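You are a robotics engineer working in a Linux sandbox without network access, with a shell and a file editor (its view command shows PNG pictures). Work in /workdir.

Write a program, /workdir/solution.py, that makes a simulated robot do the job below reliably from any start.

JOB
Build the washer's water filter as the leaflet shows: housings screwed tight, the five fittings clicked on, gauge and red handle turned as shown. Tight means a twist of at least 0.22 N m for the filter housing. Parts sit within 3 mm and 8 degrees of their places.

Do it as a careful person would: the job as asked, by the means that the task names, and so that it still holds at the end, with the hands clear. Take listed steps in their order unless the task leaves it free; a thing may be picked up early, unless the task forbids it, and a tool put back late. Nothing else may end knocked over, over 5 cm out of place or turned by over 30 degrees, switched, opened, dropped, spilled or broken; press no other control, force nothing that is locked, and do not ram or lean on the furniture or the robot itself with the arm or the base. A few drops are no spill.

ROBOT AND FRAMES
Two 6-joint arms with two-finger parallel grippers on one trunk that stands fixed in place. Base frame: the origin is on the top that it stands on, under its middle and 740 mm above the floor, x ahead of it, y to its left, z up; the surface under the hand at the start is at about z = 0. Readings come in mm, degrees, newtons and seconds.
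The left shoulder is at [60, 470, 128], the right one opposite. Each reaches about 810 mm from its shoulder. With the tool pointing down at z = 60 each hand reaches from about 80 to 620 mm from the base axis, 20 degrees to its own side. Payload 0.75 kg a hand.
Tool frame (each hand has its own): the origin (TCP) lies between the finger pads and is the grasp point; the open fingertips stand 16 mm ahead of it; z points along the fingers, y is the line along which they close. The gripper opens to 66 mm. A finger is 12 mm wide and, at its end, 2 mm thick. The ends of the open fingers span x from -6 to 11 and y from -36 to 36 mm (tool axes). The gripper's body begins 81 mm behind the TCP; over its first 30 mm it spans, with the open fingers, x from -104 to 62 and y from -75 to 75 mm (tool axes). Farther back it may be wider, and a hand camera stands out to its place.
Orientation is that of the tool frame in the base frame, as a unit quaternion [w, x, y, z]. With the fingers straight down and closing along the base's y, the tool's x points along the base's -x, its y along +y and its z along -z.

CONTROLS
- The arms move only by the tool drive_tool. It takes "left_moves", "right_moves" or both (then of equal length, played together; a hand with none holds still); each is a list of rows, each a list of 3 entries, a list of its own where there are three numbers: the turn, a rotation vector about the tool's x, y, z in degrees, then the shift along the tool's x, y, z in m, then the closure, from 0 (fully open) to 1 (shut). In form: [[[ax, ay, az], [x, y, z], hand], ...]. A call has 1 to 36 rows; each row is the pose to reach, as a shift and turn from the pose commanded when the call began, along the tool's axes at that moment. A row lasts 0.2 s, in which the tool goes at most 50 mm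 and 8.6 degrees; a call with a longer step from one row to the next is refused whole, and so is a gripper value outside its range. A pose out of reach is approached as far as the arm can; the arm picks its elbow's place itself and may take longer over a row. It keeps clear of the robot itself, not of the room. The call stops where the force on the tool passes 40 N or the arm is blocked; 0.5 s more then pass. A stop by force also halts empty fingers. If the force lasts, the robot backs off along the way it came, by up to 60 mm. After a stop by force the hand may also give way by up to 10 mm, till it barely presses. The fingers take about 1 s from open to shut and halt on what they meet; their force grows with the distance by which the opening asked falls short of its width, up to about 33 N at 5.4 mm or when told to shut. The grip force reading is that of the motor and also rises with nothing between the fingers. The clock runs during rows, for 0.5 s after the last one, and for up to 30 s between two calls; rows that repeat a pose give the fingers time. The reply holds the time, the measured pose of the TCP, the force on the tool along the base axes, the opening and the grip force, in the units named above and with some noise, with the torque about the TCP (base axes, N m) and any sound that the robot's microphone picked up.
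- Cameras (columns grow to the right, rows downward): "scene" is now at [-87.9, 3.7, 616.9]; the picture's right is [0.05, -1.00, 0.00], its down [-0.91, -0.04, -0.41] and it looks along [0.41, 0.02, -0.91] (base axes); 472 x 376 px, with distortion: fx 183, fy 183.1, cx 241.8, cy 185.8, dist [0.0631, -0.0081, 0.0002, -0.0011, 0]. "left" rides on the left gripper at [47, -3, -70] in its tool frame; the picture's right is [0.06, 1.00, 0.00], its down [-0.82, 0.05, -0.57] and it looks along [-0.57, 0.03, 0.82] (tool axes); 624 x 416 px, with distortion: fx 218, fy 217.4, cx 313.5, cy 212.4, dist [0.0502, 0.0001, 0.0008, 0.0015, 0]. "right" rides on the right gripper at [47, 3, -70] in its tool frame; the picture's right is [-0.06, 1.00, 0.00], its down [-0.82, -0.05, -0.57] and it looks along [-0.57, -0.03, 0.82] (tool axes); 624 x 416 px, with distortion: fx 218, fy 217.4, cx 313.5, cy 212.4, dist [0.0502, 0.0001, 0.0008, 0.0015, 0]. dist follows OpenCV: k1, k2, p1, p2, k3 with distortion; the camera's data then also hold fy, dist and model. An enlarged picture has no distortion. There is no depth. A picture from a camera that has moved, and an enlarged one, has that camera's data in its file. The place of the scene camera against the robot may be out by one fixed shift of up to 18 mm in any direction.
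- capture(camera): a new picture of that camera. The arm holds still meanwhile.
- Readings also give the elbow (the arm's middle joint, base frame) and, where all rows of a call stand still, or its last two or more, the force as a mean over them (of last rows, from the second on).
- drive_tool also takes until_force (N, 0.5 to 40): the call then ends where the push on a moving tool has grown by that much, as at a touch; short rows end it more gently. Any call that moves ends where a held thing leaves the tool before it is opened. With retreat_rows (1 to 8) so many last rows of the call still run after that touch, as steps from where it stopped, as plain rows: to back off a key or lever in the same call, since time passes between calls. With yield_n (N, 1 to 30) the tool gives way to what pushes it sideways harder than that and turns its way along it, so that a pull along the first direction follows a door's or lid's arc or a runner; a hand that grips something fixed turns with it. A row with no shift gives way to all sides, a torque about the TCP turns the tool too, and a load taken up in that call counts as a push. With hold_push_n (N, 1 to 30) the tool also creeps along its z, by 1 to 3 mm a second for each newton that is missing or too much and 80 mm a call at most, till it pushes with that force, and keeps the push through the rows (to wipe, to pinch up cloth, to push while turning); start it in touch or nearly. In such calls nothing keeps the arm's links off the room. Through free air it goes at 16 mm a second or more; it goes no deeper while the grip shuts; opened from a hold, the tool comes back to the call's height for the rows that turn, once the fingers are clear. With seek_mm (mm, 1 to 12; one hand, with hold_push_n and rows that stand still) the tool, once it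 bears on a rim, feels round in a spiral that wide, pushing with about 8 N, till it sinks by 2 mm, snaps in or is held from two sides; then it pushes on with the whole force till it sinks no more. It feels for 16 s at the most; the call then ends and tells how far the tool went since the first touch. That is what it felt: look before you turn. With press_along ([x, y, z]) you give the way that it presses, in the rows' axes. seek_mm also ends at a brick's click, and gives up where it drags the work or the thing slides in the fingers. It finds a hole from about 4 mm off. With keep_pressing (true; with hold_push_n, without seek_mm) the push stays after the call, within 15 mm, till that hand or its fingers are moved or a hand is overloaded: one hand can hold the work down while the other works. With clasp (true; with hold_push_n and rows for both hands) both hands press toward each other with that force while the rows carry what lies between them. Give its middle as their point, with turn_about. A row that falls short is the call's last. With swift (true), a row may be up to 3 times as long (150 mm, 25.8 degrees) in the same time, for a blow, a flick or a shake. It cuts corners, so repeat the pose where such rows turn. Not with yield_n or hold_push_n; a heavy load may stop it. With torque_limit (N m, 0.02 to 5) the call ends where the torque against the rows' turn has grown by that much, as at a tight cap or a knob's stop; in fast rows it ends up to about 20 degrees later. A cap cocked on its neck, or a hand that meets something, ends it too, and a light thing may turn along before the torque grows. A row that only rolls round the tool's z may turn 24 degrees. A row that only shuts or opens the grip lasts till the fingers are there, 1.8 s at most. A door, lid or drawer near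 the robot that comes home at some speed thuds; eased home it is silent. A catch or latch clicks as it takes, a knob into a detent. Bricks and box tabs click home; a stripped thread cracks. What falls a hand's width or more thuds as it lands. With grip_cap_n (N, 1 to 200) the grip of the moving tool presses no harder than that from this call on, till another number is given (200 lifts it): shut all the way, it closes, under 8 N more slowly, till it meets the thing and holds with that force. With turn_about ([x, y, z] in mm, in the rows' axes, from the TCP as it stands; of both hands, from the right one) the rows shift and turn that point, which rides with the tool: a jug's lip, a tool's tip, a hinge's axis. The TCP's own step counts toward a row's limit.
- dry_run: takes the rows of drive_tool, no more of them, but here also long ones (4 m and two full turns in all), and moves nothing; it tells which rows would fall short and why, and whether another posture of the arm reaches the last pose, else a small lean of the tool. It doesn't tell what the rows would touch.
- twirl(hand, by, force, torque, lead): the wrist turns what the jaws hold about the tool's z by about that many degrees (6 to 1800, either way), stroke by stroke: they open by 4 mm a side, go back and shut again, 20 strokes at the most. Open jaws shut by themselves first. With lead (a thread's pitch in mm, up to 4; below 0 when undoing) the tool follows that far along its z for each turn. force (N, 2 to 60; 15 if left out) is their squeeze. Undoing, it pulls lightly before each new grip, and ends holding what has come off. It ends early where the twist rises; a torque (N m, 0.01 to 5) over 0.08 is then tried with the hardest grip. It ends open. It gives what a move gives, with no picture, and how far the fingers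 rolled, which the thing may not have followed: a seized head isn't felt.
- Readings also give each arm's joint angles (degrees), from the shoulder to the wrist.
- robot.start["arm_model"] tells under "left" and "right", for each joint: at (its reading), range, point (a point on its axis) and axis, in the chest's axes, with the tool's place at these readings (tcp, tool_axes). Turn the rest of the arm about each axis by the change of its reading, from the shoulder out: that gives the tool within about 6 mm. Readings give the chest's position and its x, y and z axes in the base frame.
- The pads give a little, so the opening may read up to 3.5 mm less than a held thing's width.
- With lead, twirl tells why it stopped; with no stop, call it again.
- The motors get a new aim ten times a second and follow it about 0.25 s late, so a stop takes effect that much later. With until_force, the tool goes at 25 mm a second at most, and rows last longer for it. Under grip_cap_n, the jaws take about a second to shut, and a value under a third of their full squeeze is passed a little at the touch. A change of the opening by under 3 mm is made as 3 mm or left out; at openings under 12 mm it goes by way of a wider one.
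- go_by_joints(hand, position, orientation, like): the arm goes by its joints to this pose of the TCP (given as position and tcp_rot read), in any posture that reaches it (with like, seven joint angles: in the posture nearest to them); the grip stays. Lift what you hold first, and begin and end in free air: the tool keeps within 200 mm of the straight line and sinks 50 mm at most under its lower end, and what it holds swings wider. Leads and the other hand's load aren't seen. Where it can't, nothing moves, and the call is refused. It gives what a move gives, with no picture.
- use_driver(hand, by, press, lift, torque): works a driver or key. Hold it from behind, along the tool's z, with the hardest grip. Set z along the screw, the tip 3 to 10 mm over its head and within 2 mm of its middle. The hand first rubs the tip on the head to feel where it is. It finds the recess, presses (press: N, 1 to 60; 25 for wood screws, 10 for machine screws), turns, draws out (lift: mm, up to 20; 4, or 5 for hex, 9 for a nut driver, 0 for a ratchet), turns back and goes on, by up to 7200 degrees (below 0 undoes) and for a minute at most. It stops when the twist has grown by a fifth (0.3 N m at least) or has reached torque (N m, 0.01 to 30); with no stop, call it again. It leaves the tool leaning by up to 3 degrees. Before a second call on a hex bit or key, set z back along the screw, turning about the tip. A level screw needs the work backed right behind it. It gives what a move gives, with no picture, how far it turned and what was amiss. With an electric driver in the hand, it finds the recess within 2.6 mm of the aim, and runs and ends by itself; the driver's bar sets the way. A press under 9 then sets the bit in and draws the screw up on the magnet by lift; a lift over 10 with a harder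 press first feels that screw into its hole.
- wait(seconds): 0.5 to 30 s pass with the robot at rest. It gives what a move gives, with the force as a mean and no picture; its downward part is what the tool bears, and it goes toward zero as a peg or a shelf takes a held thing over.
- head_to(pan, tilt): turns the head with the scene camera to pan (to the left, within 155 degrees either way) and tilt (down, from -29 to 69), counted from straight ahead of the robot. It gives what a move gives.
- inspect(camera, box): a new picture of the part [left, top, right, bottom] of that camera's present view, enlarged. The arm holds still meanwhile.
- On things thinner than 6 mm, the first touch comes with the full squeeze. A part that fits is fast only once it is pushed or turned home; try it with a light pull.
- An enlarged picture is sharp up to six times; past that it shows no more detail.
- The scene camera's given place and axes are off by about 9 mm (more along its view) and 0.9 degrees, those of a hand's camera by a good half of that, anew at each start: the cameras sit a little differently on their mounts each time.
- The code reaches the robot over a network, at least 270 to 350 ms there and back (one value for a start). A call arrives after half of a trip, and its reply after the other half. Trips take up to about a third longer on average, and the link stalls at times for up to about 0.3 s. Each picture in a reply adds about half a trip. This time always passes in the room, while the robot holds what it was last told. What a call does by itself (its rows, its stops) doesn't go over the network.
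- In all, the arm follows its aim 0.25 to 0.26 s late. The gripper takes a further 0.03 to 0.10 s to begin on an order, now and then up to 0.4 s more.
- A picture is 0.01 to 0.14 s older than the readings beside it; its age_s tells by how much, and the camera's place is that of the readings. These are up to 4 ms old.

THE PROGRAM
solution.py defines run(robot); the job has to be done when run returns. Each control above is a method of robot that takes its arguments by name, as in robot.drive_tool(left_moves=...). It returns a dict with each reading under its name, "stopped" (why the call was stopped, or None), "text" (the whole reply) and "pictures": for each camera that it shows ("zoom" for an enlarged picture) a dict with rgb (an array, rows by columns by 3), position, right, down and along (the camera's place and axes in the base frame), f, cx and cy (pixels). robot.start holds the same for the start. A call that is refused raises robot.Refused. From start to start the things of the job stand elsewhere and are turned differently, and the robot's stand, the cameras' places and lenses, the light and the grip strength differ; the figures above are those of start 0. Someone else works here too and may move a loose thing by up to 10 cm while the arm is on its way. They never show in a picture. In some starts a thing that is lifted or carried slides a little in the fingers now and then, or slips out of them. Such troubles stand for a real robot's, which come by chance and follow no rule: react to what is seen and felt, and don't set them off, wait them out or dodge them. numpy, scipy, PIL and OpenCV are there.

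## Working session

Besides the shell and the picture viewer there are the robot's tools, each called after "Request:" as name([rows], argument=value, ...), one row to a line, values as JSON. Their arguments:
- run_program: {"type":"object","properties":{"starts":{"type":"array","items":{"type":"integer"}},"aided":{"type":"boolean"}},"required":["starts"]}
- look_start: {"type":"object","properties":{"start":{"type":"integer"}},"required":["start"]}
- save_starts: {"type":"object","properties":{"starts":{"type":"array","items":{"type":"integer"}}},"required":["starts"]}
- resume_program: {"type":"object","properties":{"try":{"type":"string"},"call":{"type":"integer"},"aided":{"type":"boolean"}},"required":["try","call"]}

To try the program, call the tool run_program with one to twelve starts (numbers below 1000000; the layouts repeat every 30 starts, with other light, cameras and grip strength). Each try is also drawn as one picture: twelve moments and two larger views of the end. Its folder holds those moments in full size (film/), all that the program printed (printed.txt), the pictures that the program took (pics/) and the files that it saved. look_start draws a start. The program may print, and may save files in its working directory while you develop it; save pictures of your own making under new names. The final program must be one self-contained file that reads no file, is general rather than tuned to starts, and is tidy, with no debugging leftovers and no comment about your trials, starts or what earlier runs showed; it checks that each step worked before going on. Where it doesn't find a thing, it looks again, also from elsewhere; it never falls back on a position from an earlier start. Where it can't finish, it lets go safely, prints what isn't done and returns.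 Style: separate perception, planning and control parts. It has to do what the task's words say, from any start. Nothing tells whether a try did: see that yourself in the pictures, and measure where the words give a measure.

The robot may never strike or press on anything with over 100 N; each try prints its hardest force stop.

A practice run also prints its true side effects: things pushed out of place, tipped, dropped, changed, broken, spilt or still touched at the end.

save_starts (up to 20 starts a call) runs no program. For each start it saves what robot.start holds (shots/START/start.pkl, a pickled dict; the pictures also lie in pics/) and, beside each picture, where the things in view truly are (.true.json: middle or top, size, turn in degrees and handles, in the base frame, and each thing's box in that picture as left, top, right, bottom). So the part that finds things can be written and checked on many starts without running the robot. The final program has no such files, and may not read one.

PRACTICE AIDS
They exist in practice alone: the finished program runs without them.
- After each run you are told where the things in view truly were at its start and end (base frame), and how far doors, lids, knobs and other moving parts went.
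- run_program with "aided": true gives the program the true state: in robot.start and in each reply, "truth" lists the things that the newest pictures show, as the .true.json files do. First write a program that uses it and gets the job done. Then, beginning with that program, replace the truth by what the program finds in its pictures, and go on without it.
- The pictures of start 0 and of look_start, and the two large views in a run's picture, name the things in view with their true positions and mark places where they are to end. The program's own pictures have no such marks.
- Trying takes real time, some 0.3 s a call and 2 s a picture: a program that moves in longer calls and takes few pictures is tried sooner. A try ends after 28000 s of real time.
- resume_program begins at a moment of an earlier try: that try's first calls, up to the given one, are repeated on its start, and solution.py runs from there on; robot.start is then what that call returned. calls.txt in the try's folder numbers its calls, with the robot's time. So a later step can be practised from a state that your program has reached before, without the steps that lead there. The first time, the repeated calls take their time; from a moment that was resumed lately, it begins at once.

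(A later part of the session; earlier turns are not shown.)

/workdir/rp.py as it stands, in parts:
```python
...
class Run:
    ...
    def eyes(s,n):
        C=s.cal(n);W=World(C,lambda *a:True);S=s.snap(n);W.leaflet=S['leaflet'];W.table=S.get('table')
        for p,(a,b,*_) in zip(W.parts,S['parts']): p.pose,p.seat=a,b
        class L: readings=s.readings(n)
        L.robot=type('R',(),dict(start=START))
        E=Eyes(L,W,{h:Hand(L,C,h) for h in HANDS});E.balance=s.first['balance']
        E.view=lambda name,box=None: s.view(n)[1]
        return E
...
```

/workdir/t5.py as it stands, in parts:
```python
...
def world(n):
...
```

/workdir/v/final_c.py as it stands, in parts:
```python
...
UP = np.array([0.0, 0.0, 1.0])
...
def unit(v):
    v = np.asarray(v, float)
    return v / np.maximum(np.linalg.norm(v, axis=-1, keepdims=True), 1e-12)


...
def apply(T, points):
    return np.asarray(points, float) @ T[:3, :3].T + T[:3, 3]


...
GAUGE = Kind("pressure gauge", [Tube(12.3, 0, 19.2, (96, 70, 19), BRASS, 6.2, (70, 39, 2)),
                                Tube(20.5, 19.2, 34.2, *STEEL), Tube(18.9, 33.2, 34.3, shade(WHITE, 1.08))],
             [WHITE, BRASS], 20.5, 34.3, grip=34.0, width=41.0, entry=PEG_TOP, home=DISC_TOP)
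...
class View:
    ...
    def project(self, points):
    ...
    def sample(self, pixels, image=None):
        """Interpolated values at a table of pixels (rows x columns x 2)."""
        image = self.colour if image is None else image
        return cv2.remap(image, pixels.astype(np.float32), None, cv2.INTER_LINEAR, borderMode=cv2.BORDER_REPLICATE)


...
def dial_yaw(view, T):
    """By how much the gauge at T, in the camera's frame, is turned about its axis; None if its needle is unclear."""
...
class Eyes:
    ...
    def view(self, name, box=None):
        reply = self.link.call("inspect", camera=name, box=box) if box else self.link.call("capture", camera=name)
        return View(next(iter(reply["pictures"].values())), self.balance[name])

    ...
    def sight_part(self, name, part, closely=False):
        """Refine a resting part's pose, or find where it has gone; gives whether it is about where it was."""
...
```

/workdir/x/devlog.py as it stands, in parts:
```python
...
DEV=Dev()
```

```bash
cd /workdir && cat src/f_finder.py && cat t27.py && cat build.sh
```

```text
# ======================================================================================
# Perception: finding things by the colours that nothing known explains
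# ======================================================================================

UPRIGHT, LYING, INVERTED = 0, 90, 180       # a posture is the angle between a part's axis and the vertical
TIPPED = {GAUGE: 67, HANDLE: 122}           # other tilts in which these parts come to rest on their sides
NEEDLE = 225.0


def posture_of(T):
    return UPRIGHT if T[2, 2] > 0.7 else INVERTED if T[2, 2] < -0.7 else LYING


def askew(T):
    return abs(angle_between(T[:3, 2], UP) - posture_of(T)) > 4


def resting(kind, tilt, spot, yaw, spin=0.0):
    """The pose of a thing that rests so tilted with its middle over the spot."""
    R = rot_z(yaw) @ rotation([tilt, 0, 0]) @ rot_z(spin)
    T = pose(spot - R[:, 2] * kind.height / 2, R)
    return shifted(T, UP * (spot[2] - kind.lowest(T)))


def stances(kind, leaning=False):
    """The tilts, headings and spins in which a thing rests on a level top, or else leans on something."""
    if kind is MANIFOLD:
        return [(UPRIGHT, yaw, 0) for yaw in range(0, 360, 6)]
    if kind is LEAFLET:
        return [(UPRIGHT, yaw, 0) for yaw in range(-120, -59, 3)]
    reversible = kind is COLLAR or kind in CARTRIDGES
    if leaning:
        spins = range(0, 180, 45) if kind is HANDLE else [0]
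        return list(itertools.product(range(18, 90 if reversible else 180, 18), range(0, 360, 30), spins))
    ends = [UPRIGHT] if reversible else [UPRIGHT, INVERTED]
    sides = [LYING, TIPPED[kind]] if kind in TIPPED else [LYING]
    return ([(end, yaw, 0) for end in ends for yaw in (range(0, 180, 20) if kind is HANDLE else [0])]
            + [(side, yaw, 0) for side in sides for yaw in range(0, 180 * len(ends), 15)])


def perches(kind):
    """Poses against its seat in which a part may have stopped on its way down: a handle turned, a collar askew."""
    rises = np.arange(0, min(kind.entry - kind.home, 24) + 1, 4)
    poses = [pose(UP * rise, rot_z(yaw)) for rise in rises for yaw in (range(-80, 81, 20) if kind is HANDLE else [0])]
    for place, tilt in (((0, 0, 10.5), 11), ((1.5, 0, 13.5), 22)) if kind is COLLAR else ():
        poses += [pose(rot_z(yaw) @ place, rot_z(yaw) @ rot_y(tilt) @ rot_z(-yaw)) for yaw in range(0, 360, 45)]
    return poses


def tint(rgb):
    v = np.log(np.asarray(rgb, np.float32) + 10)
    return np.stack([v[..., 0] - v[..., 1], v[..., 2] - v[..., 1], v.mean(-1)], -1)


def resemblance(a, b, hue=0.2, light=0.5):
    return np.exp(-0.5 * np.sum(((a - b) / np.float32([hue, hue, light])) ** 2, -1))


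@dataclass
class Find:
    """A thing's pose in the base frame, the area and share of it that show its colours, and the share of edges."""
    pose: np.ndarray
    area: float
    share: float
    score: float = 0.0

    def merit(self):
        return self.area * (self.score + 0.2)


class Scan:
    """A view at half size, with a map of how strange each pixel is, given the table and the known bodies."""

    def __init__(self, view, camera, bodies, shunned, doubt=1.0):
        self.view, self.camera, self.eye, self.doubt = view, camera, camera[:3, 3], doubt
        self.tints = tint(cv2.resize(view.rgb, (view.width // 2, view.height // 2), interpolation=cv2.INTER_AREA))
        self.shape = self.tints.shape[:2]
        grid = np.stack(np.meshgrid(np.arange(self.shape[1]), np.arange(self.shape[0])), -1)
        self.rays = (view.rays(2 * grid + 0.5) @ camera[:3, :3].T).reshape(*self.shape, 3)
        self.even_out(grid / self.shape[::-1] - 0.5)
        self.strange = 1 - resemblance(self.tints, tint(TABLE), 0.05, 0.45)
        self.depth, self.bodies, self.gains = np.full(self.shape, np.inf), [], {}
        self.explain(shunned)
        self.open = cv2.dilate(np.isfinite(self.depth).astype(np.uint8), np.ones((9, 9))) == 0
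        self.explain(bodies)

    def table_edges(self):
        """Lines on the table's plane that enclose the largest bare area; None if that is too small for the table."""
        bare = cv2.erode(((self.strange < 0.3) & np.isinf(self.depth)).astype(np.uint8), np.ones((7, 7)))
        outline = max(cv2.findContours(bare, cv2.RETR_EXTERNAL, cv2.CHAIN_APPROX_SIMPLE)[0], key=cv2.contourArea)
        corners = cv2.approxPolyDP(cv2.convexHull(outline), 2, True)[:, 0]
        hull = ConvexHull([self.ground(corner, 0.0)[:2] for corner in corners])
        DEV.note("  table", round(hull.volume / 1e6, 2))  #D
        return hull.equations if hull.volume > 5e5 else None

    def keep_within(self, edges):
        spots = self.eye[:2] + self.rays[..., :2] * self.eye[2] / np.maximum(-self.rays[..., 2:], 0.05)
        self.open &= (spots @ edges[:, :2].T + edges[:, 2]).max(-1) < 0

    def even_out(self, places):
        """Take the light's slow changes, as the bare table shows them, out of the tints."""
        x, y = places[..., 0], places[..., 1]
        terms, off = np.stack([1 + 0 * x, x, y, x * x, x * y, y * y], -1), self.tints - tint(TABLE)
        bare = resemblance(off, 0, 0.04, 0.6) > 0.5
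        factors = np.linalg.solve(terms[bare].T @ terms[bare] + 20 * np.eye(6), terms[bare].T @ off[bare])
        self.tints = self.tints - (terms @ factors).astype(np.float32)

    def explain(self, bodies):
        depth, colour = cast(bodies, self.eye, self.rays.reshape(-1, 3))
        depth, tints = depth.reshape(self.shape), tint(colour).reshape(self.tints.shape)
        rows, columns = np.nonzero(depth < self.depth)
        for down, right in itertools.product((-2, 0, 2), repeat=2):
            at = np.clip(rows + down, 0, self.shape[0] - 1), np.clip(columns + right, 0, self.shape[1] - 1)
            alike = resemblance(self.tints[at], tints[rows, columns], 0.25, 0.6)
            self.strange[at] = np.minimum(self.strange[at], 1 - alike)
        self.depth, self.gains = np.minimum(self.depth, depth), {}
        self.bodies += [(solids, inverse(self.camera) @ T) for solids, T in bodies]

    def gain(self, colour):
        """For each pixel, how much it speaks for a surface of this colour."""
        colour = tuple(colour)
        if colour not in self.gains:
            alike, against = resemblance(self.tints, tint(colour)), np.where(np.isfinite(self.depth), 0.2, 0.6)
            self.gains[colour] = self.strange * (1.1 * alike - 0.1) - against * (1 - self.strange)
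        return self.gains[colour]

    def pixel(self, points):
        return (self.view.project(apply(inverse(self.camera), points)) - 0.5) / 2

    def ground(self, pixel, height):
        """The point at this height that shows at the pixel."""
        ray = self.camera[:3, :3] @ self.view.rays(2 * np.asarray(pixel) + 0.5)[0]
        return self.eye + ray * (height - self.eye[2]) / min(ray[2], -0.05)

    def match(self, kind, T, reach=0.0):
        """Slide a thing over its support by up to reach, to where it explains the most."""
        middle = kind.middle(T)
        scale = self.view.f[0] / 2 / max((middle - self.eye) @ self.camera[:3, 2], 20)
        corners = self.pixel(apply(T, np.concatenate([solid.corners for solid in kind.solids])))
        low = np.maximum(corners.min(0), 0).astype(int)
        high = np.minimum(corners.max(0) + 2, self.shape[::-1]).astype(int)
        stride = max(1, int(math.sqrt(np.prod(np.maximum(high - low, 0)) / 900)))
        rows, columns = np.mgrid[low[1]:max(high[1], low[1]):stride, low[0]:max(high[0], low[0]):stride].reshape(2, -1)
        depth, colour = cast([(kind.solids, T)], self.eye, self.rays[rows, columns])
        step = max(1, round(reach * scale / 10))
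        line = np.arange(-int(reach * scale / step), int(reach * scale / step) + 1) * step
        shifts = np.stack(np.meshgrid(line, line), -1).reshape(-1, 2)
        total, shown = np.zeros(len(shifts)), np.zeros(len(shifts))
        for c in np.unique(colour[np.isfinite(depth)], axis=0):
            own = np.isfinite(depth) & np.all(colour == c, 1)
            r, k = rows[own, None] + shifts[:, 1], columns[own, None] + shifts[:, 0]
            at = np.clip(r, 0, self.shape[0] - 1), np.clip(k, 0, self.shape[1] - 1)
            seen = (r == at[0]) & (k == at[1]) & (self.depth[at] > depth[own, None])
            seen = seen * (0.3 if tuple(c) in STEEL else 1.0)
            total, shown = total + np.sum(self.gain(c)[at] * seen, 0), shown + seen.sum(0)
        best = total.argmax()
        moved = self.ground(self.pixel(middle) + shifts[best], middle[2]) - middle if reach else 0.0
        return Find(shifted(T, moved), total[best] * (stride / scale) ** 2, total[best] / max(shown[best], 1))

    def seeds(self, kind):
        """The middles of the patches that have one of the kind's key colours, the largest first."""
        mask = (np.max([self.gain(colour) for colour in kind.keys], 0) > 0.45) & self.open
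        patches = cv2.morphologyEx(mask.astype(np.uint8), cv2.MORPH_OPEN, np.ones((2, 2)))
        _, _, stats, middles = cv2.connectedComponentsWithStats(patches)
        order = 1 + np.argsort(-stats[1:, cv2.CC_STAT_AREA])
        return [middles[i] for i in order if stats[i, cv2.CC_STAT_AREA] >= 8]

    def refine(self, kind, T, shift=5.0, turn=8.0):
        """Fit a resting thing's edges, beginning at this pose."""
        middle = kind.middle(T)
        pixels = shift * self.view.f[0] / np.linalg.norm(middle - self.eye)
        rise, tilt = (5.0, 6.0) if askew(T) else (2.0 * self.doubt, 0.5 * self.doubt)
        prior = carried(spread((shift, shift, rise), (tilt, tilt, turn)), inverse(pose(middle)) @ T)
        if kind is HANDLE and posture_of(T) == LYING:
            prior[5, 5] += 8.0 ** 2
        fit = fit_body(self.view, kind.solids, inverse(self.camera) @ T, prior, self.bodies, max(4.0, 1.3 * pixels))
        find = self.match(kind, self.camera @ fit.pose)
        find.score = fit.score if fit.edges >= 8 else 0.0
        if kind is GAUGE and find.score:        # its steel case mirrors the table, and so does its dial in the shade
            find.score += 0.1
            if find.share < 0.5 and dial_yaw(self.view, fit.pose) is not None:
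                find.area, find.share = 0.5 * math.pi * kind.radius ** 2, 0.5
        return find

    def around(self, kind, T):
        """Fit a thing that should rest at about this pose."""
        guesses = [self.match(kind, T, 14).pose] + [T] * (kind is GAUGE)
        return max((self.refine(kind, guess, 4.0) for guess in guesses), key=Find.merit)

    def search(self, kind, floor, seeds, leaning=False):
        """Likely poses of things at the seeds, the best first; floor gives the support's height at a spot."""
        finds, reach = [], 0.5 * max(kind.height, kind.radius) + 4
        for seed in seeds:
            rough = []
            for tilt, yaw, spin in stances(kind, leaning):
                first = resting(kind, tilt, np.zeros(3), yaw, spin)
                lift = kind.middle(first)[2]
                level = floor(self.ground(seed, PLATE_TOP + lift))
                first = shifted(first, self.ground(seed, level + lift) - UP * lift)
                find = self.match(kind, first, reach)
                far = np.abs(find.pose - first).max() > 0.7 * reach
                rough.append(self.match(kind, find.pose, reach) if far else find)
            rough.sort(key=lambda find: -find.area)
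            tried = []
            for find in rough:
                if find.share > 0.15 and find.area > 0.7 * rough[0].area and len(tried) < 3 + reach / 15 and all(
                        np.linalg.norm(difference(find.pose, T)[3:]) > min(40, 350 / reach + 1) for T in tried):
                    tried.append(find.pose)
                    finds.append(self.refine(kind, self.match(kind, find.pose, 0.2 * reach + 2).pose, 4 + reach / 10))
        return sorted(finds, key=lambda find: -find.merit())


def dial_yaw(view, T):
    """By how much the gauge at T, in the camera's frame, is turned about its axis; None if its needle is unclear."""

    def pixels(points):
        return view.project(apply(T, points + UP * GAUGE.height))

    angles, line = np.radians(np.arange(360)), np.arange(-3, 3.1, 0.2)
    spokes = np.linspace(4, 11.5, 12)[:, None, None] * np.stack([np.cos(angles), np.sin(angles), 0 * angles], 1)
    if T[:3, 2] @ unit(T[:3, 3]) > -0.3 or not view.inside(pixels(spokes)).all():
        return None
    middles = np.stack(np.meshgrid(line, line, 0), -1).reshape(-1, 1, 3)
    disc = np.concatenate([radius * unit(spokes[0, ::30]) for radius in (0.8, 1.5, 2.1)])
    hub = middles[view.sample(pixels(middles + disc))[..., 0].mean(1).argmin()]
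    light = view.sample(pixels(hub + spokes))[..., 0]
    dark = np.percentile(1 - light / np.median(light), 25, axis=0)
    best = int(dark.argmax())
    near = best + np.arange(-10, 11)
    weights = np.maximum(dark[near % 360] - dark[best] / 2, 0)
    if dark[best] < 0.12 or np.roll(dark, -best)[20:-20].max() > 0.6 * dark[best]:
        return None
    return wrap(weights @ near / weights.sum() - NEEDLE)
# t27.py RUN file-number..: gauge hypotheses in pictures of an unaided run (stated cameras, no calibration)
from rp import *
run=sys.argv[1];d='/workdir/runs/'+run+'/pics/';ims=[]
def load(f):
    p=json.load(open(d+f[:-3]+'json'));p['rgb']=np.array(Image.open(d+f).convert('RGB'));return p
for n in sys.argv[2:]:
    f=next(f for f in os.listdir(d) if f.startswith(n+'_') and f.endswith('png'));name=f.split('_')[1][:-4]
    v=View(load(f),white_balance(View(load('000_'+name+'.png'))))
    scan=Scan(v,v.stated,[],[]);kind=GAUGE
    seeds=[s for s in scan.seeds(kind) if np.linalg.norm(s-[162,105])<30][:2]
    fs=scan.search(kind,lambda s:0.0,seeds)
    print(n,'seeds',seeds)
    for x in fs[:5]: print('   ',kind.middle(x.pose).round(),round(angle_between(x.pose[:3,2],UP)),round(x.area),round(float(x.share),2),round(x.score,2),'merit',round(x.merit()),dial_yaw(v,inverse(v.stated)@x.pose))
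    if fs:
        spot=kind.middle(fs[0].pose)*[1,1,0]
        for tilt in (0,180):
            x=scan.around(kind,resting(kind,tilt,spot,0));print('   around',kind.middle(x.pose).round(),tilt,round(x.area),round(float(x.share),2),round(x.score,2),'merit',round(x.merit()))
            ims.append(draw(v,kind.solids,inverse(v.stated)@x.pose,sc=4)[4*150:4*270,4*265:4*385])
sheet(ims,'v/a.png',4,0.9)
#!/bin/bash
# ./build.sh [final | extra-file]
cd /workdir
F=$(for n in a_geometry b_solids c_models e_kinematics d_edges e_sightings f_finder m_eyes g_world h_planner k_drive p_job; do echo src/$n.py; done)
if [ "$1" = final ]; then (cat x/top.py; for f in $F; do printf '\n\n'; grep -v '#D$' $f; done) > solution.py
else (cat x/top.py x/devlog.py; for f in $F; do printf '\n\n'; cat $f; done; cat ${1:-x/devrun.py}) > solution.py; fi
python3 -m py_compile solution.py && wc -l solution.py
```

```bash
cd /workdir && python3 t27.py 038_start222 576 599 790 512; cat runs/038_start222/printed.txt; ls runs/038_start222/pics | grep png | sed -n '60,140p' | tr '\n' ' '
```

```text
576 seeds [array([163.06, 111.85]), array([163.5, 113.2])]
    [ 220. -288.   16.] 0 660 0.5 0.32 merit 340 -3.939787273274902
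    [ 220. -288.   16.] 0 660 0.5 0.31 merit 339 -3.943507477642413
   around [ 220. -288.   16.] 0 660 0.5 0.31 merit 340
   around [ 216. -289.   16.] 180 15 0.02 0.38 merit 9
599 seeds [array([161.45,  88.5 ]), array([175.13,  82.46])]
    [ 200. -278.   13.] 180 321 0.34 0.43 merit 201 None
    [ 200. -278.   13.] 180 321 0.34 0.42 merit 198 None
   around [ 199. -286.   17.] 0 660 0.5 0.21 merit 272
   around [ 200. -278.   13.] 180 322 0.34 0.43 merit 202
790 seeds [array([161.6 , 110.98]), array([162., 112.])]
    [ 220. -288.   17.] 0 660 0.5 0.26 merit 305 -9.415111145024952
    [ 215. -293.   17.] 0 660 0.5 0.26 merit 305 -172.9413505596621
   around [ 220. -287.   17.] 0 660 0.5 0.28 merit 317
   around [ 216. -289.   17.] 180 15 0.02 0.38 merit 9
512 seeds [array([158.97,  97.02])]
    [ 111. -290.   21.] 65 1139 0.82 0.56 merit 866 78.62019013523911
    [ 110. -289.   18.] 61 1176 0.82 0.5 merit 826 67.42190289614547
    [ 112. -302.   13.] 0 1131 0.84 0.42 merit 705 79.6922455399615
    [ 112. -287.   12.] 66 1038 0.8 0.35 merit 575 None
   around [ 112. -302.   13.] 0 1132 0.84 0.43 merit 708
   around [ 111. -295.   17.] 180 32 0.03 0.27 merit 15
pressure gauge: stopped in row 5 (right hand): the held thing left the tool; the commanded pose is now the measured one
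pressure gauge: the pressure gauge does not get to its seat
pressure gauge: the pressure gauge is not where it was
pressure gauge: the pressure gauge is not where it was
pressure gauge: the pressure gauge does not get to its seat
pressure gauge: the pressure gauge is not where it was
pressure gauge: the pressure gauge is not where it was
pressure gauge: the pressure gauge does not get to its seat
Not done: pressure gauge
1587_right.png 1652_right.png 1660_right.png 1695_right.png 1698_right.png 1703_right.png 1725_right.png 1733_right.png 174_right.png 1758_right.png 1761_right.png 1767_right.png 1769_right.png 1771_right.png 1789_right.png 1827_right.png 183_right.png 1851_right.png 1889_right.png 1912_right.png 1950_right.png 1973_right.png 198_left.png 2012_right.png 201_left.png 2035_right.png 2073_right.png 207_left.png 2096_right.png 209_left.png 211_left.png 2135_right.png 2158_right.png 2162_scene.png 2163_zoom.png 2164_zoom.png 2165_zoom.png 2166_zoom.png 2167_zoom.png 2168_zoom.png 2169_zoom.png 2170_zoom.png 2204_right.png 2227_right.png 2231_scene.png 2232_zoom.png 2233_zoom.png 2234_zoom.png 2235_zoom.png 2236_zoom.png 2237_zoom.png 2238_zoom.png 2239_zoom.png 2272_right.png 2296_right.png 2301_scene.png 2302_zoom.png 2303_zoom.png 2304_zoom.png 2305_zoom.png 2306_zoom.png 2307_zoom.png 2308_zoom.png 2309_zoom.png 231_left.png 2346_right.png 2369_right.png 2408_right.png 2431_right.png 2471_right.png 2494_right.png 2533_right.png 2556_right.png 2595_right.png 2619_right.png 2658_right.png 2681_right.png 2685_scene.png 2686_zoom.png 2687_zoom.png 2688_zoom.png 
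```

View /workdir/v/a.png

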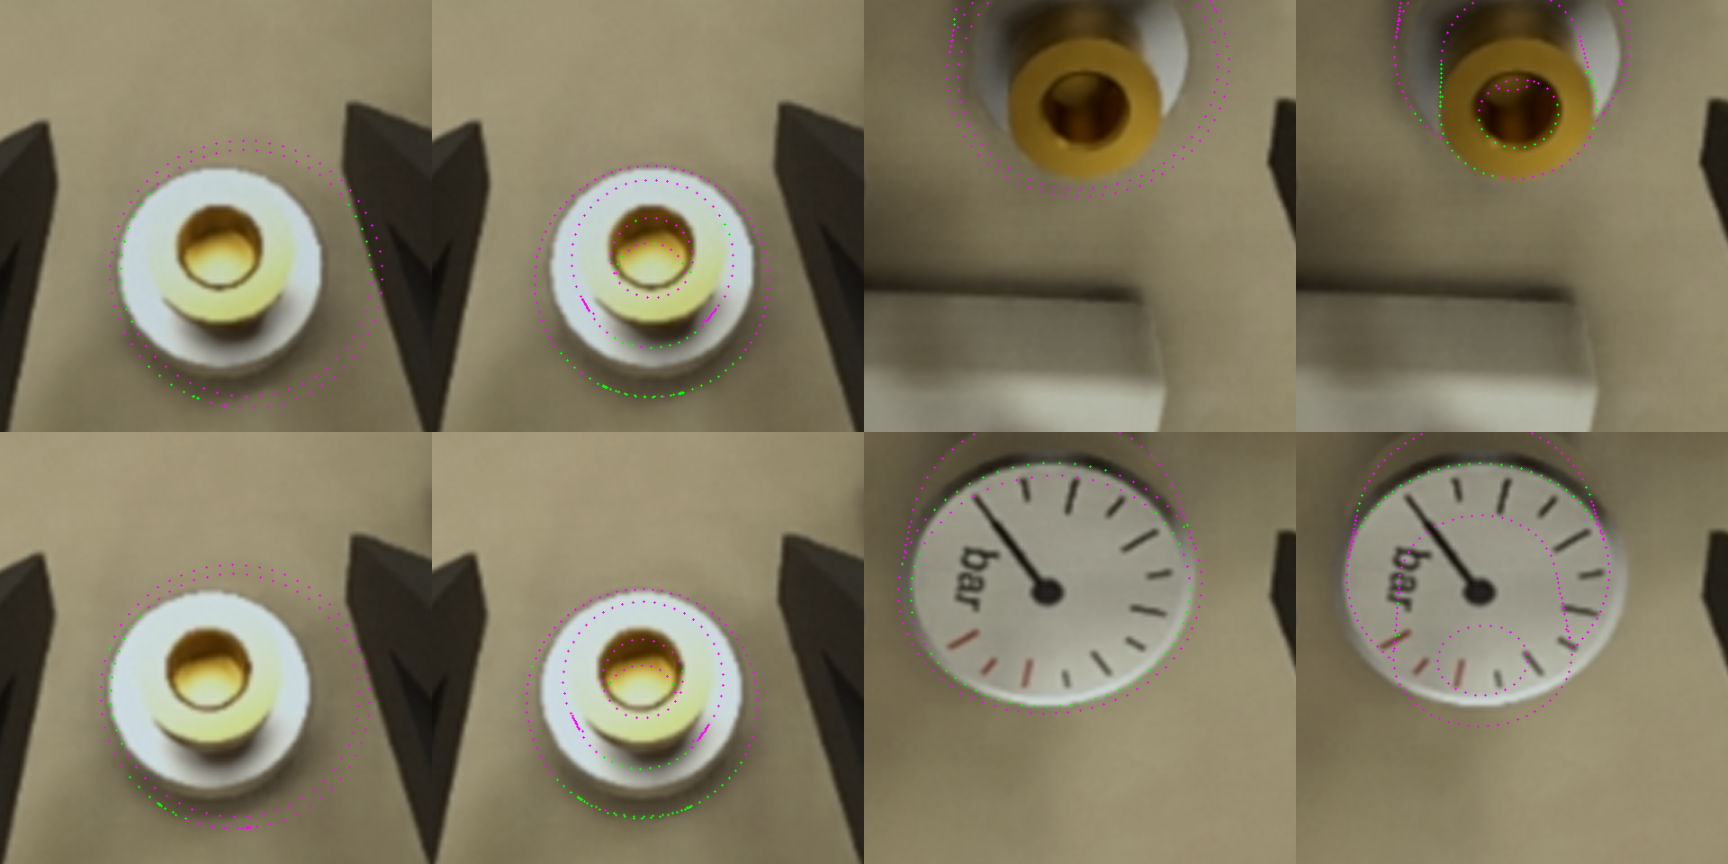

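```bash
cd /workdir && cat src/d_edges.py && cat t13.py t24.py rp.py | head -150
```

```text
# ======================================================================================
# Perception: fitting the outline of a model to the edges in a picture
# ======================================================================================

PIXEL_ORIGIN = 0.5      # the cameras' data count from the first pixel's corner, the arrays from its middle
CLIPPED = 245
OPPONENT = np.array([[0.33, 0.34, 0.33], [0.9, -0.9, 0.0], [0.45, 0.45, -0.9]], np.float32)


class View:
    """A picture with its lens. Points are given in the camera's frame: right, down, along."""

    def __init__(self, picture, balance=None):
        self.rgb = np.asarray(picture["rgb"], np.float32) if balance is None else balanced(picture["rgb"], balance)
        self.height, self.width = self.rgb.shape[:2]
        self.f = np.array([picture["f"], picture.get("fy", picture["f"])], float)
        self.centre = np.array([picture["cx"], picture["cy"]], float) - PIXEL_ORIGIN
        self.dist = np.array(picture.get("dist", np.zeros(5)), float)
        axes = np.array([picture["right"], picture["down"], picture["along"]]).T
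        self.stated = pose(picture["position"], Rotation.from_matrix(axes).as_matrix())
        self.colour = cv2.GaussianBlur(self.rgb, (0, 0), 0.7) @ OPPONENT.T

    def project(self, points):
        z = np.maximum(points[..., 2], 1e-3)
        x, y = np.clip(points[..., 0] / z, -2.2, 2.2), np.clip(points[..., 1] / z, -2.2, 2.2)
        k1, k2, p1, p2, _ = self.dist
        r2 = x * x + y * y
        gain = 1 + k1 * r2 + k2 * r2 * r2
        u = x * gain + 2 * p1 * x * y + p2 * (r2 + 2 * x * x)
        v = y * gain + 2 * p2 * x * y + p1 * (r2 + 2 * y * y)
        return np.stack([u, v], -1) * self.f + self.centre

    def rays(self, pixels):
        K = np.array([[self.f[0], 0, self.centre[0]], [0, self.f[1], self.centre[1]], [0, 0, 1]])
        flat = cv2.undistortPoints(np.asarray(pixels, float).reshape(-1, 1, 2), K, self.dist)[:, 0]
        return unit(np.column_stack([flat, np.ones(len(flat))]))

    def inside(self, pixels, margin=0):
        return np.all((pixels >= margin) & (pixels <= np.array([self.width, self.height]) - 1 - margin), -1)

    def sample(self, pixels, image=None):
        """Interpolated values at a table of pixels (rows x columns x 2)."""
        image = self.colour if image is None else image
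        return cv2.remap(image, pixels.astype(np.float32), None, cv2.INTER_LINEAR, borderMode=cv2.BORDER_REPLICATE)


def white_balance(view):
    """The gains that give the table, which fills most of the working area, its usual colour."""
    spots = np.stack(np.meshgrid(np.arange(50, 500, 8), np.arange(-550, 550, 8), 0), -1).reshape(-1, 3)
    seen = apply(inverse(view.stated), spots)
    pixels = view.project(seen)
    colours = view.sample(pixels[view.inside(pixels) & (seen[:, 2] > 0)][None], view.rgb)[0]
    bright = colours[colours[:, 0] > 0.5 * np.percentile(colours[:, 0], 80)]
    level, shaded = np.median(bright, 0), bright[(bright[:, 0] < CLIPPED) & (bright[:, 0] > 0.85 * CLIPPED)]
    if level[0] > CLIPPED and len(shaded):
        level = level[2] * np.median(shaded / (shaded[:, 2:] + 1), 0)
    return np.array(TABLE) / level


def balanced(raw, balance):
    """The colours after the white balance; channels in which the table is overexposed are filled in from the others."""
    rgb, clipped = np.asarray(raw, np.float32) * np.float32(balance), np.asarray(raw) > CLIPPED - 5
    light = np.where(clipped, 1.2, rgb / TABLE).min(-1, keepdims=True)
    return np.maximum(rgb, clipped * np.where(clipped[..., 2:], WHITE, light * TABLE)).astype(np.float32)


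def overhead(views):
    """Views from one place, joined into that of a camera which looks straight down: a pixel is a millimetre."""
    eye, rgb = views[0].stated[:3, 3], np.zeros((900, 1340, 3), np.float32)
    left, top = 670 - eye[1], 780 - eye[0]
    for band in np.array_split(np.arange(len(rgb)), 20):
        columns, rows = np.meshgrid(np.arange(rgb.shape[1]) + PIXEL_ORIGIN, band + PIXEL_ORIGIN)
        rays = np.stack([top - rows, left - columns, np.full(rows.shape, -eye[2])], -1)
        total, weights = 0.0, 1e-9
        for view in views:
            pixels = view.project(rays @ view.stated[:3, :3])
            inset = np.minimum(pixels, [view.width - 1, view.height - 1] - pixels).min(-1, keepdims=True)
            weight = np.maximum(inset, 0) ** 2 * (view.f[0] / 500) ** 8
            total, weights = total + weight * view.sample(pixels, view.rgb), weights + weight
        rgb[band] = total / weights
    return View(dict(rgb=rgb, f=eye[2], cx=left, cy=top, position=eye, right=[0, -1, 0], down=[-1, 0, 0], along=-UP))


class Outline:
    """The edges of a body that should show in a view, with the step in colour expected across each."""

    def __init__(self, view, solids, T, others=(), density=3.0):
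        eye = inverse(T)[:3, 3]
        spacing = max(0.6, density * np.linalg.norm(eye) / view.f[0])
        pieces = [solid.outline(eye, spacing / solid.weight) for solid in solids if solid.weight]
        points, tangents = (np.concatenate(column) for column in zip(*pieces))
        seen = apply(T, points)
        keep = (seen[:, 2] > 15) & view.inside(view.project(seen), 3)
        points, tangents, seen = points[keep], tangents[keep] @ T[:3, :3].T, seen[keep]
        rays, across = unit(seen), unit(np.cross(seen, tangents)) * (1.1 / view.f[0])
        fan = np.concatenate([rays, unit(rays + across), unit(rays - across)])
        depth, colour = cast([(solids, T)], np.zeros(3), fan)
        other_depth, other_colour = cast(others, np.zeros(3), fan)
        colour = np.where((other_depth < depth)[:, None], other_colour, colour).reshape(3, -1, 3)
        reach = np.linalg.norm(seen, axis=1)
        step = (colour[1] - colour[2]) @ OPPONENT.T
        keep = (depth[:len(seen)] > reach - 0.4) & (other_depth.reshape(3, -1).min(0) > reach - 1.0)
        keep &= np.linalg.norm(step, axis=1) > 22
        pixels = view.project(seen)
        along = unit(view.project(seen + 0.05 * tangents) - pixels)
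        normals = np.stack([-along[:, 1], along[:, 0]], 1)
        normals *= np.sign(np.sum(normals * (view.project(rays + across) - pixels), 1))[:, None]
        self.view = view
        self.points, self.pixels, self.normals, self.step = points[keep], pixels[keep], normals[keep], step[keep]

    def __len__(self):
        return len(self.points)

    def likeness(self, change):
        """How much measured changes of colour (edges x places x 3) resemble the expected steps, 0 to 1."""
        size = np.linalg.norm(self.step, axis=1)[:, None]
        along = np.einsum("ijk,ik->ij", change, self.step) / size
        cosine = along / (np.linalg.norm(change, axis=2) + 2.0)
        return np.clip(along / (0.3 * size), 0, 1) * np.clip((cosine - 0.45) / 0.35, 0, 1), along

    def search(self, reach):
        """Each edge's offset along its normal within reach pixels, and how well it matches."""
        stride = 0.5 if reach < 8 else 1.0
        offsets = np.arange(-reach - 2, reach + 2.01, stride)
        places = self.pixels[:, None] + offsets[None, :, None] * self.normals[:, None]
        profile = self.view.sample(places)
        gap = round(1 / stride)
        likeness, along = self.likeness(profile[:, 2 * gap:] - profile[:, :-2 * gap])
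        offsets, rows = offsets[gap + 1:-gap - 1], np.arange(len(self))
        before, here, after = along[:, :-2], along[:, 1:-1], along[:, 2:]
        likeness = likeness[:, 1:-1] * (here >= before) * (here > after)
        strength = np.sqrt(np.clip(here / np.linalg.norm(self.step, axis=1)[:, None], 0, 1))
        best = np.argmax(likeness * strength / (1 + (offsets / reach) ** 2), 1)
        a, b, c = before[rows, best], here[rows, best], after[rows, best]
        fraction = np.clip(0.5 * (a - c) / np.minimum(a - 2 * b + c, -1e-6), -0.5, 0.5)
        return offsets[best] + stride * fraction, likeness[rows, best]

    def best_shift(self, reach):
        """The shift of the whole outline, within reach pixels, that matches best, and its score."""
        stride = max(1.5, reach / 16)
        smooth = cv2.GaussianBlur(self.view.colour, (0, 0), 0.4 * stride)
        line = np.arange(-round(reach / stride), round(reach / stride) + 1) * stride
        shifts = np.stack(np.meshgrid(line, line), -1).reshape(-1, 2)
        places = self.pixels[:, None] + shifts[None]
        gap = stride * self.normals[:, None]
        change = self.view.sample(places + gap, smooth) - self.view.sample(places - gap, smooth)
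        score = self.likeness(change)[0].mean(0) * (1 - 0.15 * np.sum(shifts ** 2, 1) / reach ** 2)
        return shifts[score.argmax()], score.max()

    def jacobian(self, T):
        """Pixels along each normal for each unit of a nudge of the body."""
        moved = [self.view.project(apply(nudged(T, 0.01 * e), self.points)) for e in np.eye(6)]
        return np.einsum("kij,ij->ik", np.array(moved) - self.pixels, self.normals) / 0.01


@dataclass
class Fit:
    """A body's pose in the camera's frame, the share and number of its edges found, and the pose's weight."""
    pose: np.ndarray
    score: float = 0.0
    edges: int = 0
    information: np.ndarray = None


def fit_body(view, solids, guess, prior, others=(), reach=6.0):
    """Pull the body's outline onto the picture's edges; prior is the guess's covariance, along its own axes."""
    T, firmness = guess, np.linalg.inv(prior)
    if reach > 8:
        outline = Outline(view, solids, T, others, density=5.0)
        if len(outline) < 8:
            return Fit(T)
        J = outline.jacobian(T)
        shift = outline.normals @ outline.best_shift(reach)[0]
        T = nudged(T, np.linalg.solve(J.T @ J / len(J) + firmness, J.T @ shift / len(J)))
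    fit = Fit(T)
    first = float(np.clip(reach / 3, min(reach, 6), 14))
    for span in (first, (first + 2) / 2, 3.0, 2.0):
        outline = Outline(view, solids, T, others)
        if len(outline) < 8:
            return Fit(T)
        offset, likeness = outline.search(span)
        J, step = outline.jacobian(T), np.zeros(6)
        noise = (0.25 * span) ** 2 * max(1.0, len(J) / 40)
        for scale in span * np.array([1.0, 0.7, 0.5, 0.35, 0.3]):
            weight = likeness / (1 + ((offset - J @ step) / scale) ** 2) ** 2
            information = J.T @ (J * weight[:, None]) / noise
            pull = J.T @ (weight * offset) / noise - firmness @ difference(T, guess)
            step = np.linalg.solve(information + firmness, pull)
        T = nudged(T, step)
        found = likeness * (np.abs(offset - J @ step) < 1.2)
        fit = Fit(T, float(found.mean()), int(found.sum()), information)
    return fit


def spread(shift, turn):
    """A covariance from standard deviations: a number or three for the shift, and the same for the turn."""
    return np.diag(np.concatenate([np.ones(3) * shift, np.ones(3) * turn]) ** 2)


def carried(covariance, T):
    """The covariance of a frame's pose, as that of a body which stands at T in that frame."""
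    R, p = T[:3, :3], T[:3, 3]
    A = np.zeros((6, 6))
    A[:3, :3] = A[3:, 3:] = R.T
    A[:3, 3:] = R.T @ np.cross(p, np.eye(3)) * (np.pi / 180)
    return A @ covariance @ A.T
# replay of sight_part: python3 t13.py pattern RUN...
from rp import *
def looks(run,pat):
    R=Run(run);kind=None;last=None;seen=set()
    for l in open(R.d+'/log.txt'):
        w=l.split()
        if len(w)<2 or not w[0].isdigit(): continue
        n=int(w[0])
        if w[1]=='move': kind=next(k for k in SEARCH_ORDER if k.name in l);count=0;last=None;m=n;down=None
        if w[1]=='put': down=1
        if w[1]=='part' and re.search(pat,kind.name) and not down:
            E=R.eyes(n);name=R.view(n)[0];H=E.hands[name]
            E.world.table=R.snap(m)['table']
            ps=[p for p in E.world.loose(kind) if p.pose is not None]
            if not ps: continue
            p=min(ps,key=lambda p:np.linalg.norm(kind.middle(p.pose)-H.pose()[:3,3]))
            if count and last is not None: p.pose=last
            DEV.truth=R.calls[n-1][2].get('truth') or [];notes=[];DEV.note=lambda *a:notes.append(' '.join(map(str,a)))
            try: r=E.sight_part(name,p,closely=count>0);last=p.pose
            except Trouble as t: r='LOST'
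            count+=1
            print(run[4:],n,kind.name,r,'| old',l[l.index('part')+5:l.index('] [')+1],l[l.index('err'):].strip() if 'err' in l else '','| new',notes[-1][4:].split(' [ ')[0].split(' [-')[0],notes[-1][notes[-1].find('err'):] if 'err' in notes[-1] else '')
for r in sys.argv[2:]: looks(r,sys.argv[1])
# t24.py [-v] RUN..: every open-handed view of a fallen gauge: is it found, and with what share?
from rp import *
from tv import *
import collections
kind=GAUGE;what='pressure gauge';acc=collections.defaultdict(list)
for run in sys.argv[1:]:
    R=Run(run);k=0;lastpos=None
    for n in sorted(R.files):
        c=R.calls[n-1];t=R.truth(n).get(what)
        if c[0]!='capture' or t is None or t['tilt']<30: continue
        name=c[1]['camera'];rd=R.readings(n)
        if min(rd['left_width'],rd['right_width'])<48 or t['centre'][2]>62: continue
        k+=1
        if k>9: break
        m=n+8 if name=='scene' else n
        E=R.eyes(m);W=E.world;DEV.note=lambda *a:None
        try: v=overhead([R.view(j)[1] for j in range(n,n+9)]) if name=='scene' else R.view(n)[1]
        except Exception as e: continue
        p=next(p for p in W.parts if p.kind is kind);p.pose=p.seat=None
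        scan=E.scan(name,v,W.things())
        fs=E.candidates(scan,p,False)
        al=scan.search(kind,W.floor,scan.seeds(kind)[:3])
        f=(fs or al or [None])[0]
        if f is None: print(run,n,name,'nothing');continue
        print(run,n,name,'tilt',t['tilt'],'OK  ' if fs else 'miss','err',np.linalg.norm(kind.middle(f.pose)-t['centre']).round(),round(angle_between(f.pose[:3,2],UP)),'area',round(f.area),'share',round(float(f.share),2),'score',round(f.score,2))
        if np.linalg.norm(kind.middle(f.pose)-t['centre'])<7:
            depth,colour=cast([(kind.solids,f.pose)],scan.eye,scan.rays.reshape(-1,3))
            depth=depth.reshape(scan.shape);colour=colour.reshape(*scan.shape,3)
            half=cv2.resize(v.rgb,(v.width//2,v.height//2),interpolation=cv2.INTER_AREA)
            for c in np.unique(colour[np.isfinite(depth)],axis=0):
                own=np.isfinite(depth)&np.all(colour==c,-1)&(scan.depth>depth)
                if own.sum()>8: acc[tuple(c.round())].append([*np.median(half[own],0),scan.gain(c)[own].mean()])
for c,v in acc.items(): print(c,len(v),np.median(v,0).round(2),np.std(v,0).round(2))
# replay helper: R=Run('017_start0'); R.view(n) -> (name, View, calibration, readings)
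from dev import *
import os,re
from PIL import Image
START=pickle.load(open('/workdir/shots/0/start.pkl','rb'))
class Run:
    def __init__(s,name):
        s.d='/workdir/runs/'+name;s.calls,s.snaps=pickle.load(open(s.d+'/log.pkl','rb'))
        fs=sorted((int(f.split('_')[0]),f) for f in os.listdir(s.d+'/pics') if f.endswith('.png') and not f.startswith('000'))
        ns=[i+1 for i,c in enumerate(s.calls) if c[3] is not None]
        s.files=dict(zip(ns,[f for _,f in fs[-len(ns):]]));s.first=s.snaps[min(s.snaps)]
    def snap(s,n): return s.snaps[max([k for k in s.snaps if k<=n] or [min(s.snaps)])]
    def cal(s,n):
        C=Calibration(START);C.nominal=s.first['nominal'];C.state=s.calls[n-1][3].copy();C.covariance=s.snap(n)['cov'].copy();return C
    def readings(s,n): return next(s.calls[i][2] for i in range(n-1,-1,-1) if 'left_position' in s.calls[i][2])
    def view(s,n):
        f=s.d+'/pics/'+s.files[n];p=json.load(open(f[:-3]+'json'));p['rgb']=np.array(Image.open(f).convert('RGB'))
        name=s.calls[n-1][1]['camera'];return name,View(p,s.first['balance'][name])
    def eyes(s,n):
        C=s.cal(n);W=World(C,lambda *a:True);S=s.snap(n);W.leaflet=S['leaflet'];W.table=S.get('table')
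        for p,(a,b,*_) in zip(W.parts,S['parts']): p.pose,p.seat=a,b
        class L: readings=s.readings(n)
        L.robot=type('R',(),dict(start=START))
        E=Eyes(L,W,{h:Hand(L,C,h) for h in HANDS});E.balance=s.first['balance']
        E.view=lambda name,box=None: s.view(n)[1]
        return E
    def truth(s,n): return {t['name']:t for t in s.calls[n-1][2].get('truth',[])}
    def sheet(s,ns,out,cols=3,sc=0.7):
        ns=[n for n in ns if n in s.files];sheet([u8(s.view(n)[1].rgb) for n in ns],out,cols,sc,ns)
DEV.note=lambda *a: print(*a)
```

```bash
cd /workdir && cat ed.py dev.py | head -60; cat > t28.py <<'EOF'
# t28.py: colour of the hub found by dial_yaw, in all aided views of a standing gauge, and in the glaring views
from rp import *
import glob
def hubcol(view,T):
    pixels=lambda p:view.project(apply(T,p+UP*GAUGE.height))
    angles,line=np.radians(np.arange(360)),np.arange(-3,3.1,0.2)
    spokes=np.linspace(4,11.5,12)[:,None,None]*np.stack([np.cos(angles),np.sin(angles),0*angles],1)
    middles=np.stack(np.meshgrid(line,line,0),-1).reshape(-1,1,3)
    disc=np.concatenate([r*unit(spokes[0,::30]) for r in (0.8,1.5,2.1)])
    c=view.sample(pixels(middles+disc)).mean(1);h=c[c[:,0].argmin()]
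    s=view.sample(pixels(spokes)).reshape(-1,3)
    return h,np.median(s,0),np.percentile(s[:,2]/s[:,0],90)
import dev
G=dial_yaw.__globals__;orig=dial_yaw;log=[]
def spy(view,T):
    y=orig(view,T)
    if y is not None: log.append(hubcol(view,T))
    return y
G['dial_yaw']=spy
for run in sys.argv[1:]:
    R=Run(run);DEV.note=lambda *a:None;log.clear();inside=False;done=0
    for l in open(R.d+'/log.txt'):
        w=l.split()
        if len(w)<2 or not w[0].isdigit(): continue
        n=int(w[0])
        if w[1]=='==': inside='gauge' in l
        if inside and w[1]=='part' and done<3:
            E=R.eyes(n);name,v=R.view(n);p=next(p for p in E.world.parts if p.kind is GAUGE)
            if p.pose is None: continue
            done+=1
            try: E.sight_part(name,p)
            except Trouble: pass
    if log: print(run,len(log),'hub y/l max',round(max(h[2]/(h[0]+10) for h,_,_ in log),2),'spokes90',round(max(x for _,_,x in log),2))
EOF
./build.sh && python3 t28.py $(ls runs | grep -E '^03[3467]_' | head -60) 2>&1 | tail -60; cp v/final_c.py solution.py
```

```text
def sub(f,a,b):
    f=f if '/' in f else 'src/'+f.replace('.py','')+'.py'
    s=open(f).read(); assert s.count(a)==1,(f,a,s.count(a)); open(f,'w').write(s.replace(a,b))
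def cut(f,a,b,new):
    f=f if '/' in f else 'src/'+f.replace('.py','')+'.py'
    s=open(f).read(); assert s.count(a)==1,(f,a,s.count(a)); i=s.index(a); j=s.index(b,i) if b else len(s); open(f,'w').write(s[:i]+new+s[j:])
import contextlib, functools, itertools, math, pickle, glob, json, time, sys
from dataclasses import dataclass, field, replace
import numpy as np, cv2
from scipy.spatial import ConvexHull
from scipy.spatial.transform import Rotation
from scipy.spatial.distance import cdist
from scipy.optimize import least_squares
from sheet import sheet
np.set_printoptions(suppress=True,precision=2,linewidth=200)
PIXEL_ORIGIN=0.5
exec(open("/workdir/x/devlog.py").read())
for f in sorted(glob.glob('/workdir/src/[a-y]_*.py')): exec(compile(open(f).read(),f,'exec'))
def draw(view,solids,T,others=(),im=None,sc=1,col=None):
    im=cv2.resize(u8(view.rgb),None,fx=sc,fy=sc,interpolation=cv2.INTER_CUBIC) if im is None else im
    o=Outline(view,solids,T,others)
    if len(o):
        off,l=o.search(2.0)
        for p,a,b in zip(o.pixels,off,l):
            cv2.circle(im,tuple(int(v) for v in np.round((p+0.5)*sc-0.5)),0 if sc<2 else 1,col or ((0,255,0) if b>0.5 and abs(a)<1.2 else (255,0,255)),-1)
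    return im
def tread(r,h):
    q=r[h+'_tcp_rot'];return pose(r[h+'_position'],Rotation.from_quat([q[1],q[2],q[3],q[0]]).as_matrix())
KIND={'filter manifold':MANIFOLD,'sealing collar':COLLAR,'filter housing':HOUSING,'valve handle':HANDLE,'bleed cap':CAP,'pressure gauge':GAUGE,'inlet coupling':INLET,'outlet coupling':OUTLET,
 'sediment cartridge':SEDIMENT,'carbon cartridge':CARBON,'resin cartridge':RESIN,'filter leaflet':LEAFLET}
def u8(a): return np.clip(a,0,255).astype(np.uint8)
def truth_pose(t):
    c=np.array(t['centre'],float);n=t['name']
    if t['tilt']<45: return pose([c[0],c[1],t['foot_top_z'][0]],rot_z(t['yaw']))
    if n=='valve handle': R=rot_z(t['yaw'])@np.array([[1,0,0],[0,0,-1],[0,1,0]]);return pose(c-15*R[:,2],R)
    R=rot_z(t['yaw']+(180 if n=='filter housing' else 0))@rot_y(90);c[2]=27 if n=='filter housing' else 12.5
    return pose(c-t['size'][2]/2*R[:,2],R)
S16=[1,2,3,4,5,8,10,11,12,16,18,19]
def load16(n): return pickle.load(open(f'/workdir/runs/016_start{n}/data.pkl','rb'))
2459 solution.py
033_start52 2 hub y/l max 0.14 spokes90 0.12
033_start59 2 hub y/l max 0.1 spokes90 0.11
033_start65 2 hub y/l max 0.13 spokes90 0.12
033_start66 2 hub y/l max 0.13 spokes90 0.09
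033_start67 2 hub y/l max 0.17 spokes90 0.15
033_start68 2 hub y/l max 0.12 spokes90 0.11
033_start69 2 hub y/l max 0.12 spokes90 0.12
033_start70 2 hub y/l max 0.1 spokes90 0.11
033_start71 2 hub y/l max 0.11 spokes90 0.11
033_start72 2 hub y/l max 0.1 spokes90 0.1
033_start73 2 hub y/l max 0.16 spokes90 0.11
033_start74 2 hub y/l max 0.14 spokes90 0.15
034_start52 2 hub y/l max 0.13 spokes90 0.12
034_start59 2 hub y/l max 0.1 spokes90 0.11
034_start75 2 hub y/l max 0.13 spokes90 0.14
034_start76 2 hub y/l max 0.11 spokes90 0.12
034_start77 2 hub y/l max 0.12 spokes90 0.1
034_start78 2 hub y/l max 0.14 spokes90 0.15
034_start79 2 hub y/l max 0.12 spokes90 0.11
034_start80 2 hub y/l max 0.14 spokes90 0.12
034_start81 2 hub y/l max 0.15 spokes90 0.13
034_start82 2 hub y/l max 0.11 spokes90 0.09
034_start83 4 hub y/l max 0.25 spokes90 0.22
034_start84 3 hub y/l max 0.17 spokes90 0.13
036_start100 2 hub y/l max 0.1 spokes90 0.11
036_start101 2 hub y/l max 0.12 spokes90 0.12
036_start102 2 hub y/l max 0.09 spokes90 0.11
036_start213 2 hub y/l max 0.17 spokes90 0.1
036_start214 2 hub y/l max 0.16 spokes90 0.11
036_start220 2 hub y/l max 0.12 spokes90 0.09
036_start221 2 hub y/l max 0.12 spokes90 0.11
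036_start85 2 hub y/l max 0.14 spokes90 0.15
036_start86 2 hub y/l max 0.15 spokes90 0.13
036_start87 2 hub y/l max 0.14 spokes90 0.09
036_start88 2 hub y/l max 0.11 spokes90 0.1
036_start99 2 hub y/l max 0.14 spokes90 0.12
037_start103 2 hub y/l max 0.1 spokes90 0.12
037_start86 2 hub y/l max 0.15 spokes90 0.13
037_start89 4 hub y/l max 0.22 spokes90 0.22
037_start90 2 hub y/l max 0.1 spokes90 0.1
037_start91 2 hub y/l max 0.11 spokes90 0.1
037_start92 13 hub y/l max 0.22 spokes90 0.29
037_start93 2 hub y/l max 0.14 spokes90 0.11
037_start94 2 hub y/l max 0.12 spokes90 0.09
037_start95 2 hub y/l max 0.12 spokes90 0.12
037_start96 2 hub y/l max 0.13 spokes90 0.1
037_start97 2 hub y/l max 0.17 spokes90 0.12
037_start98 2 hub y/l max 0.11 spokes90 0.11
```

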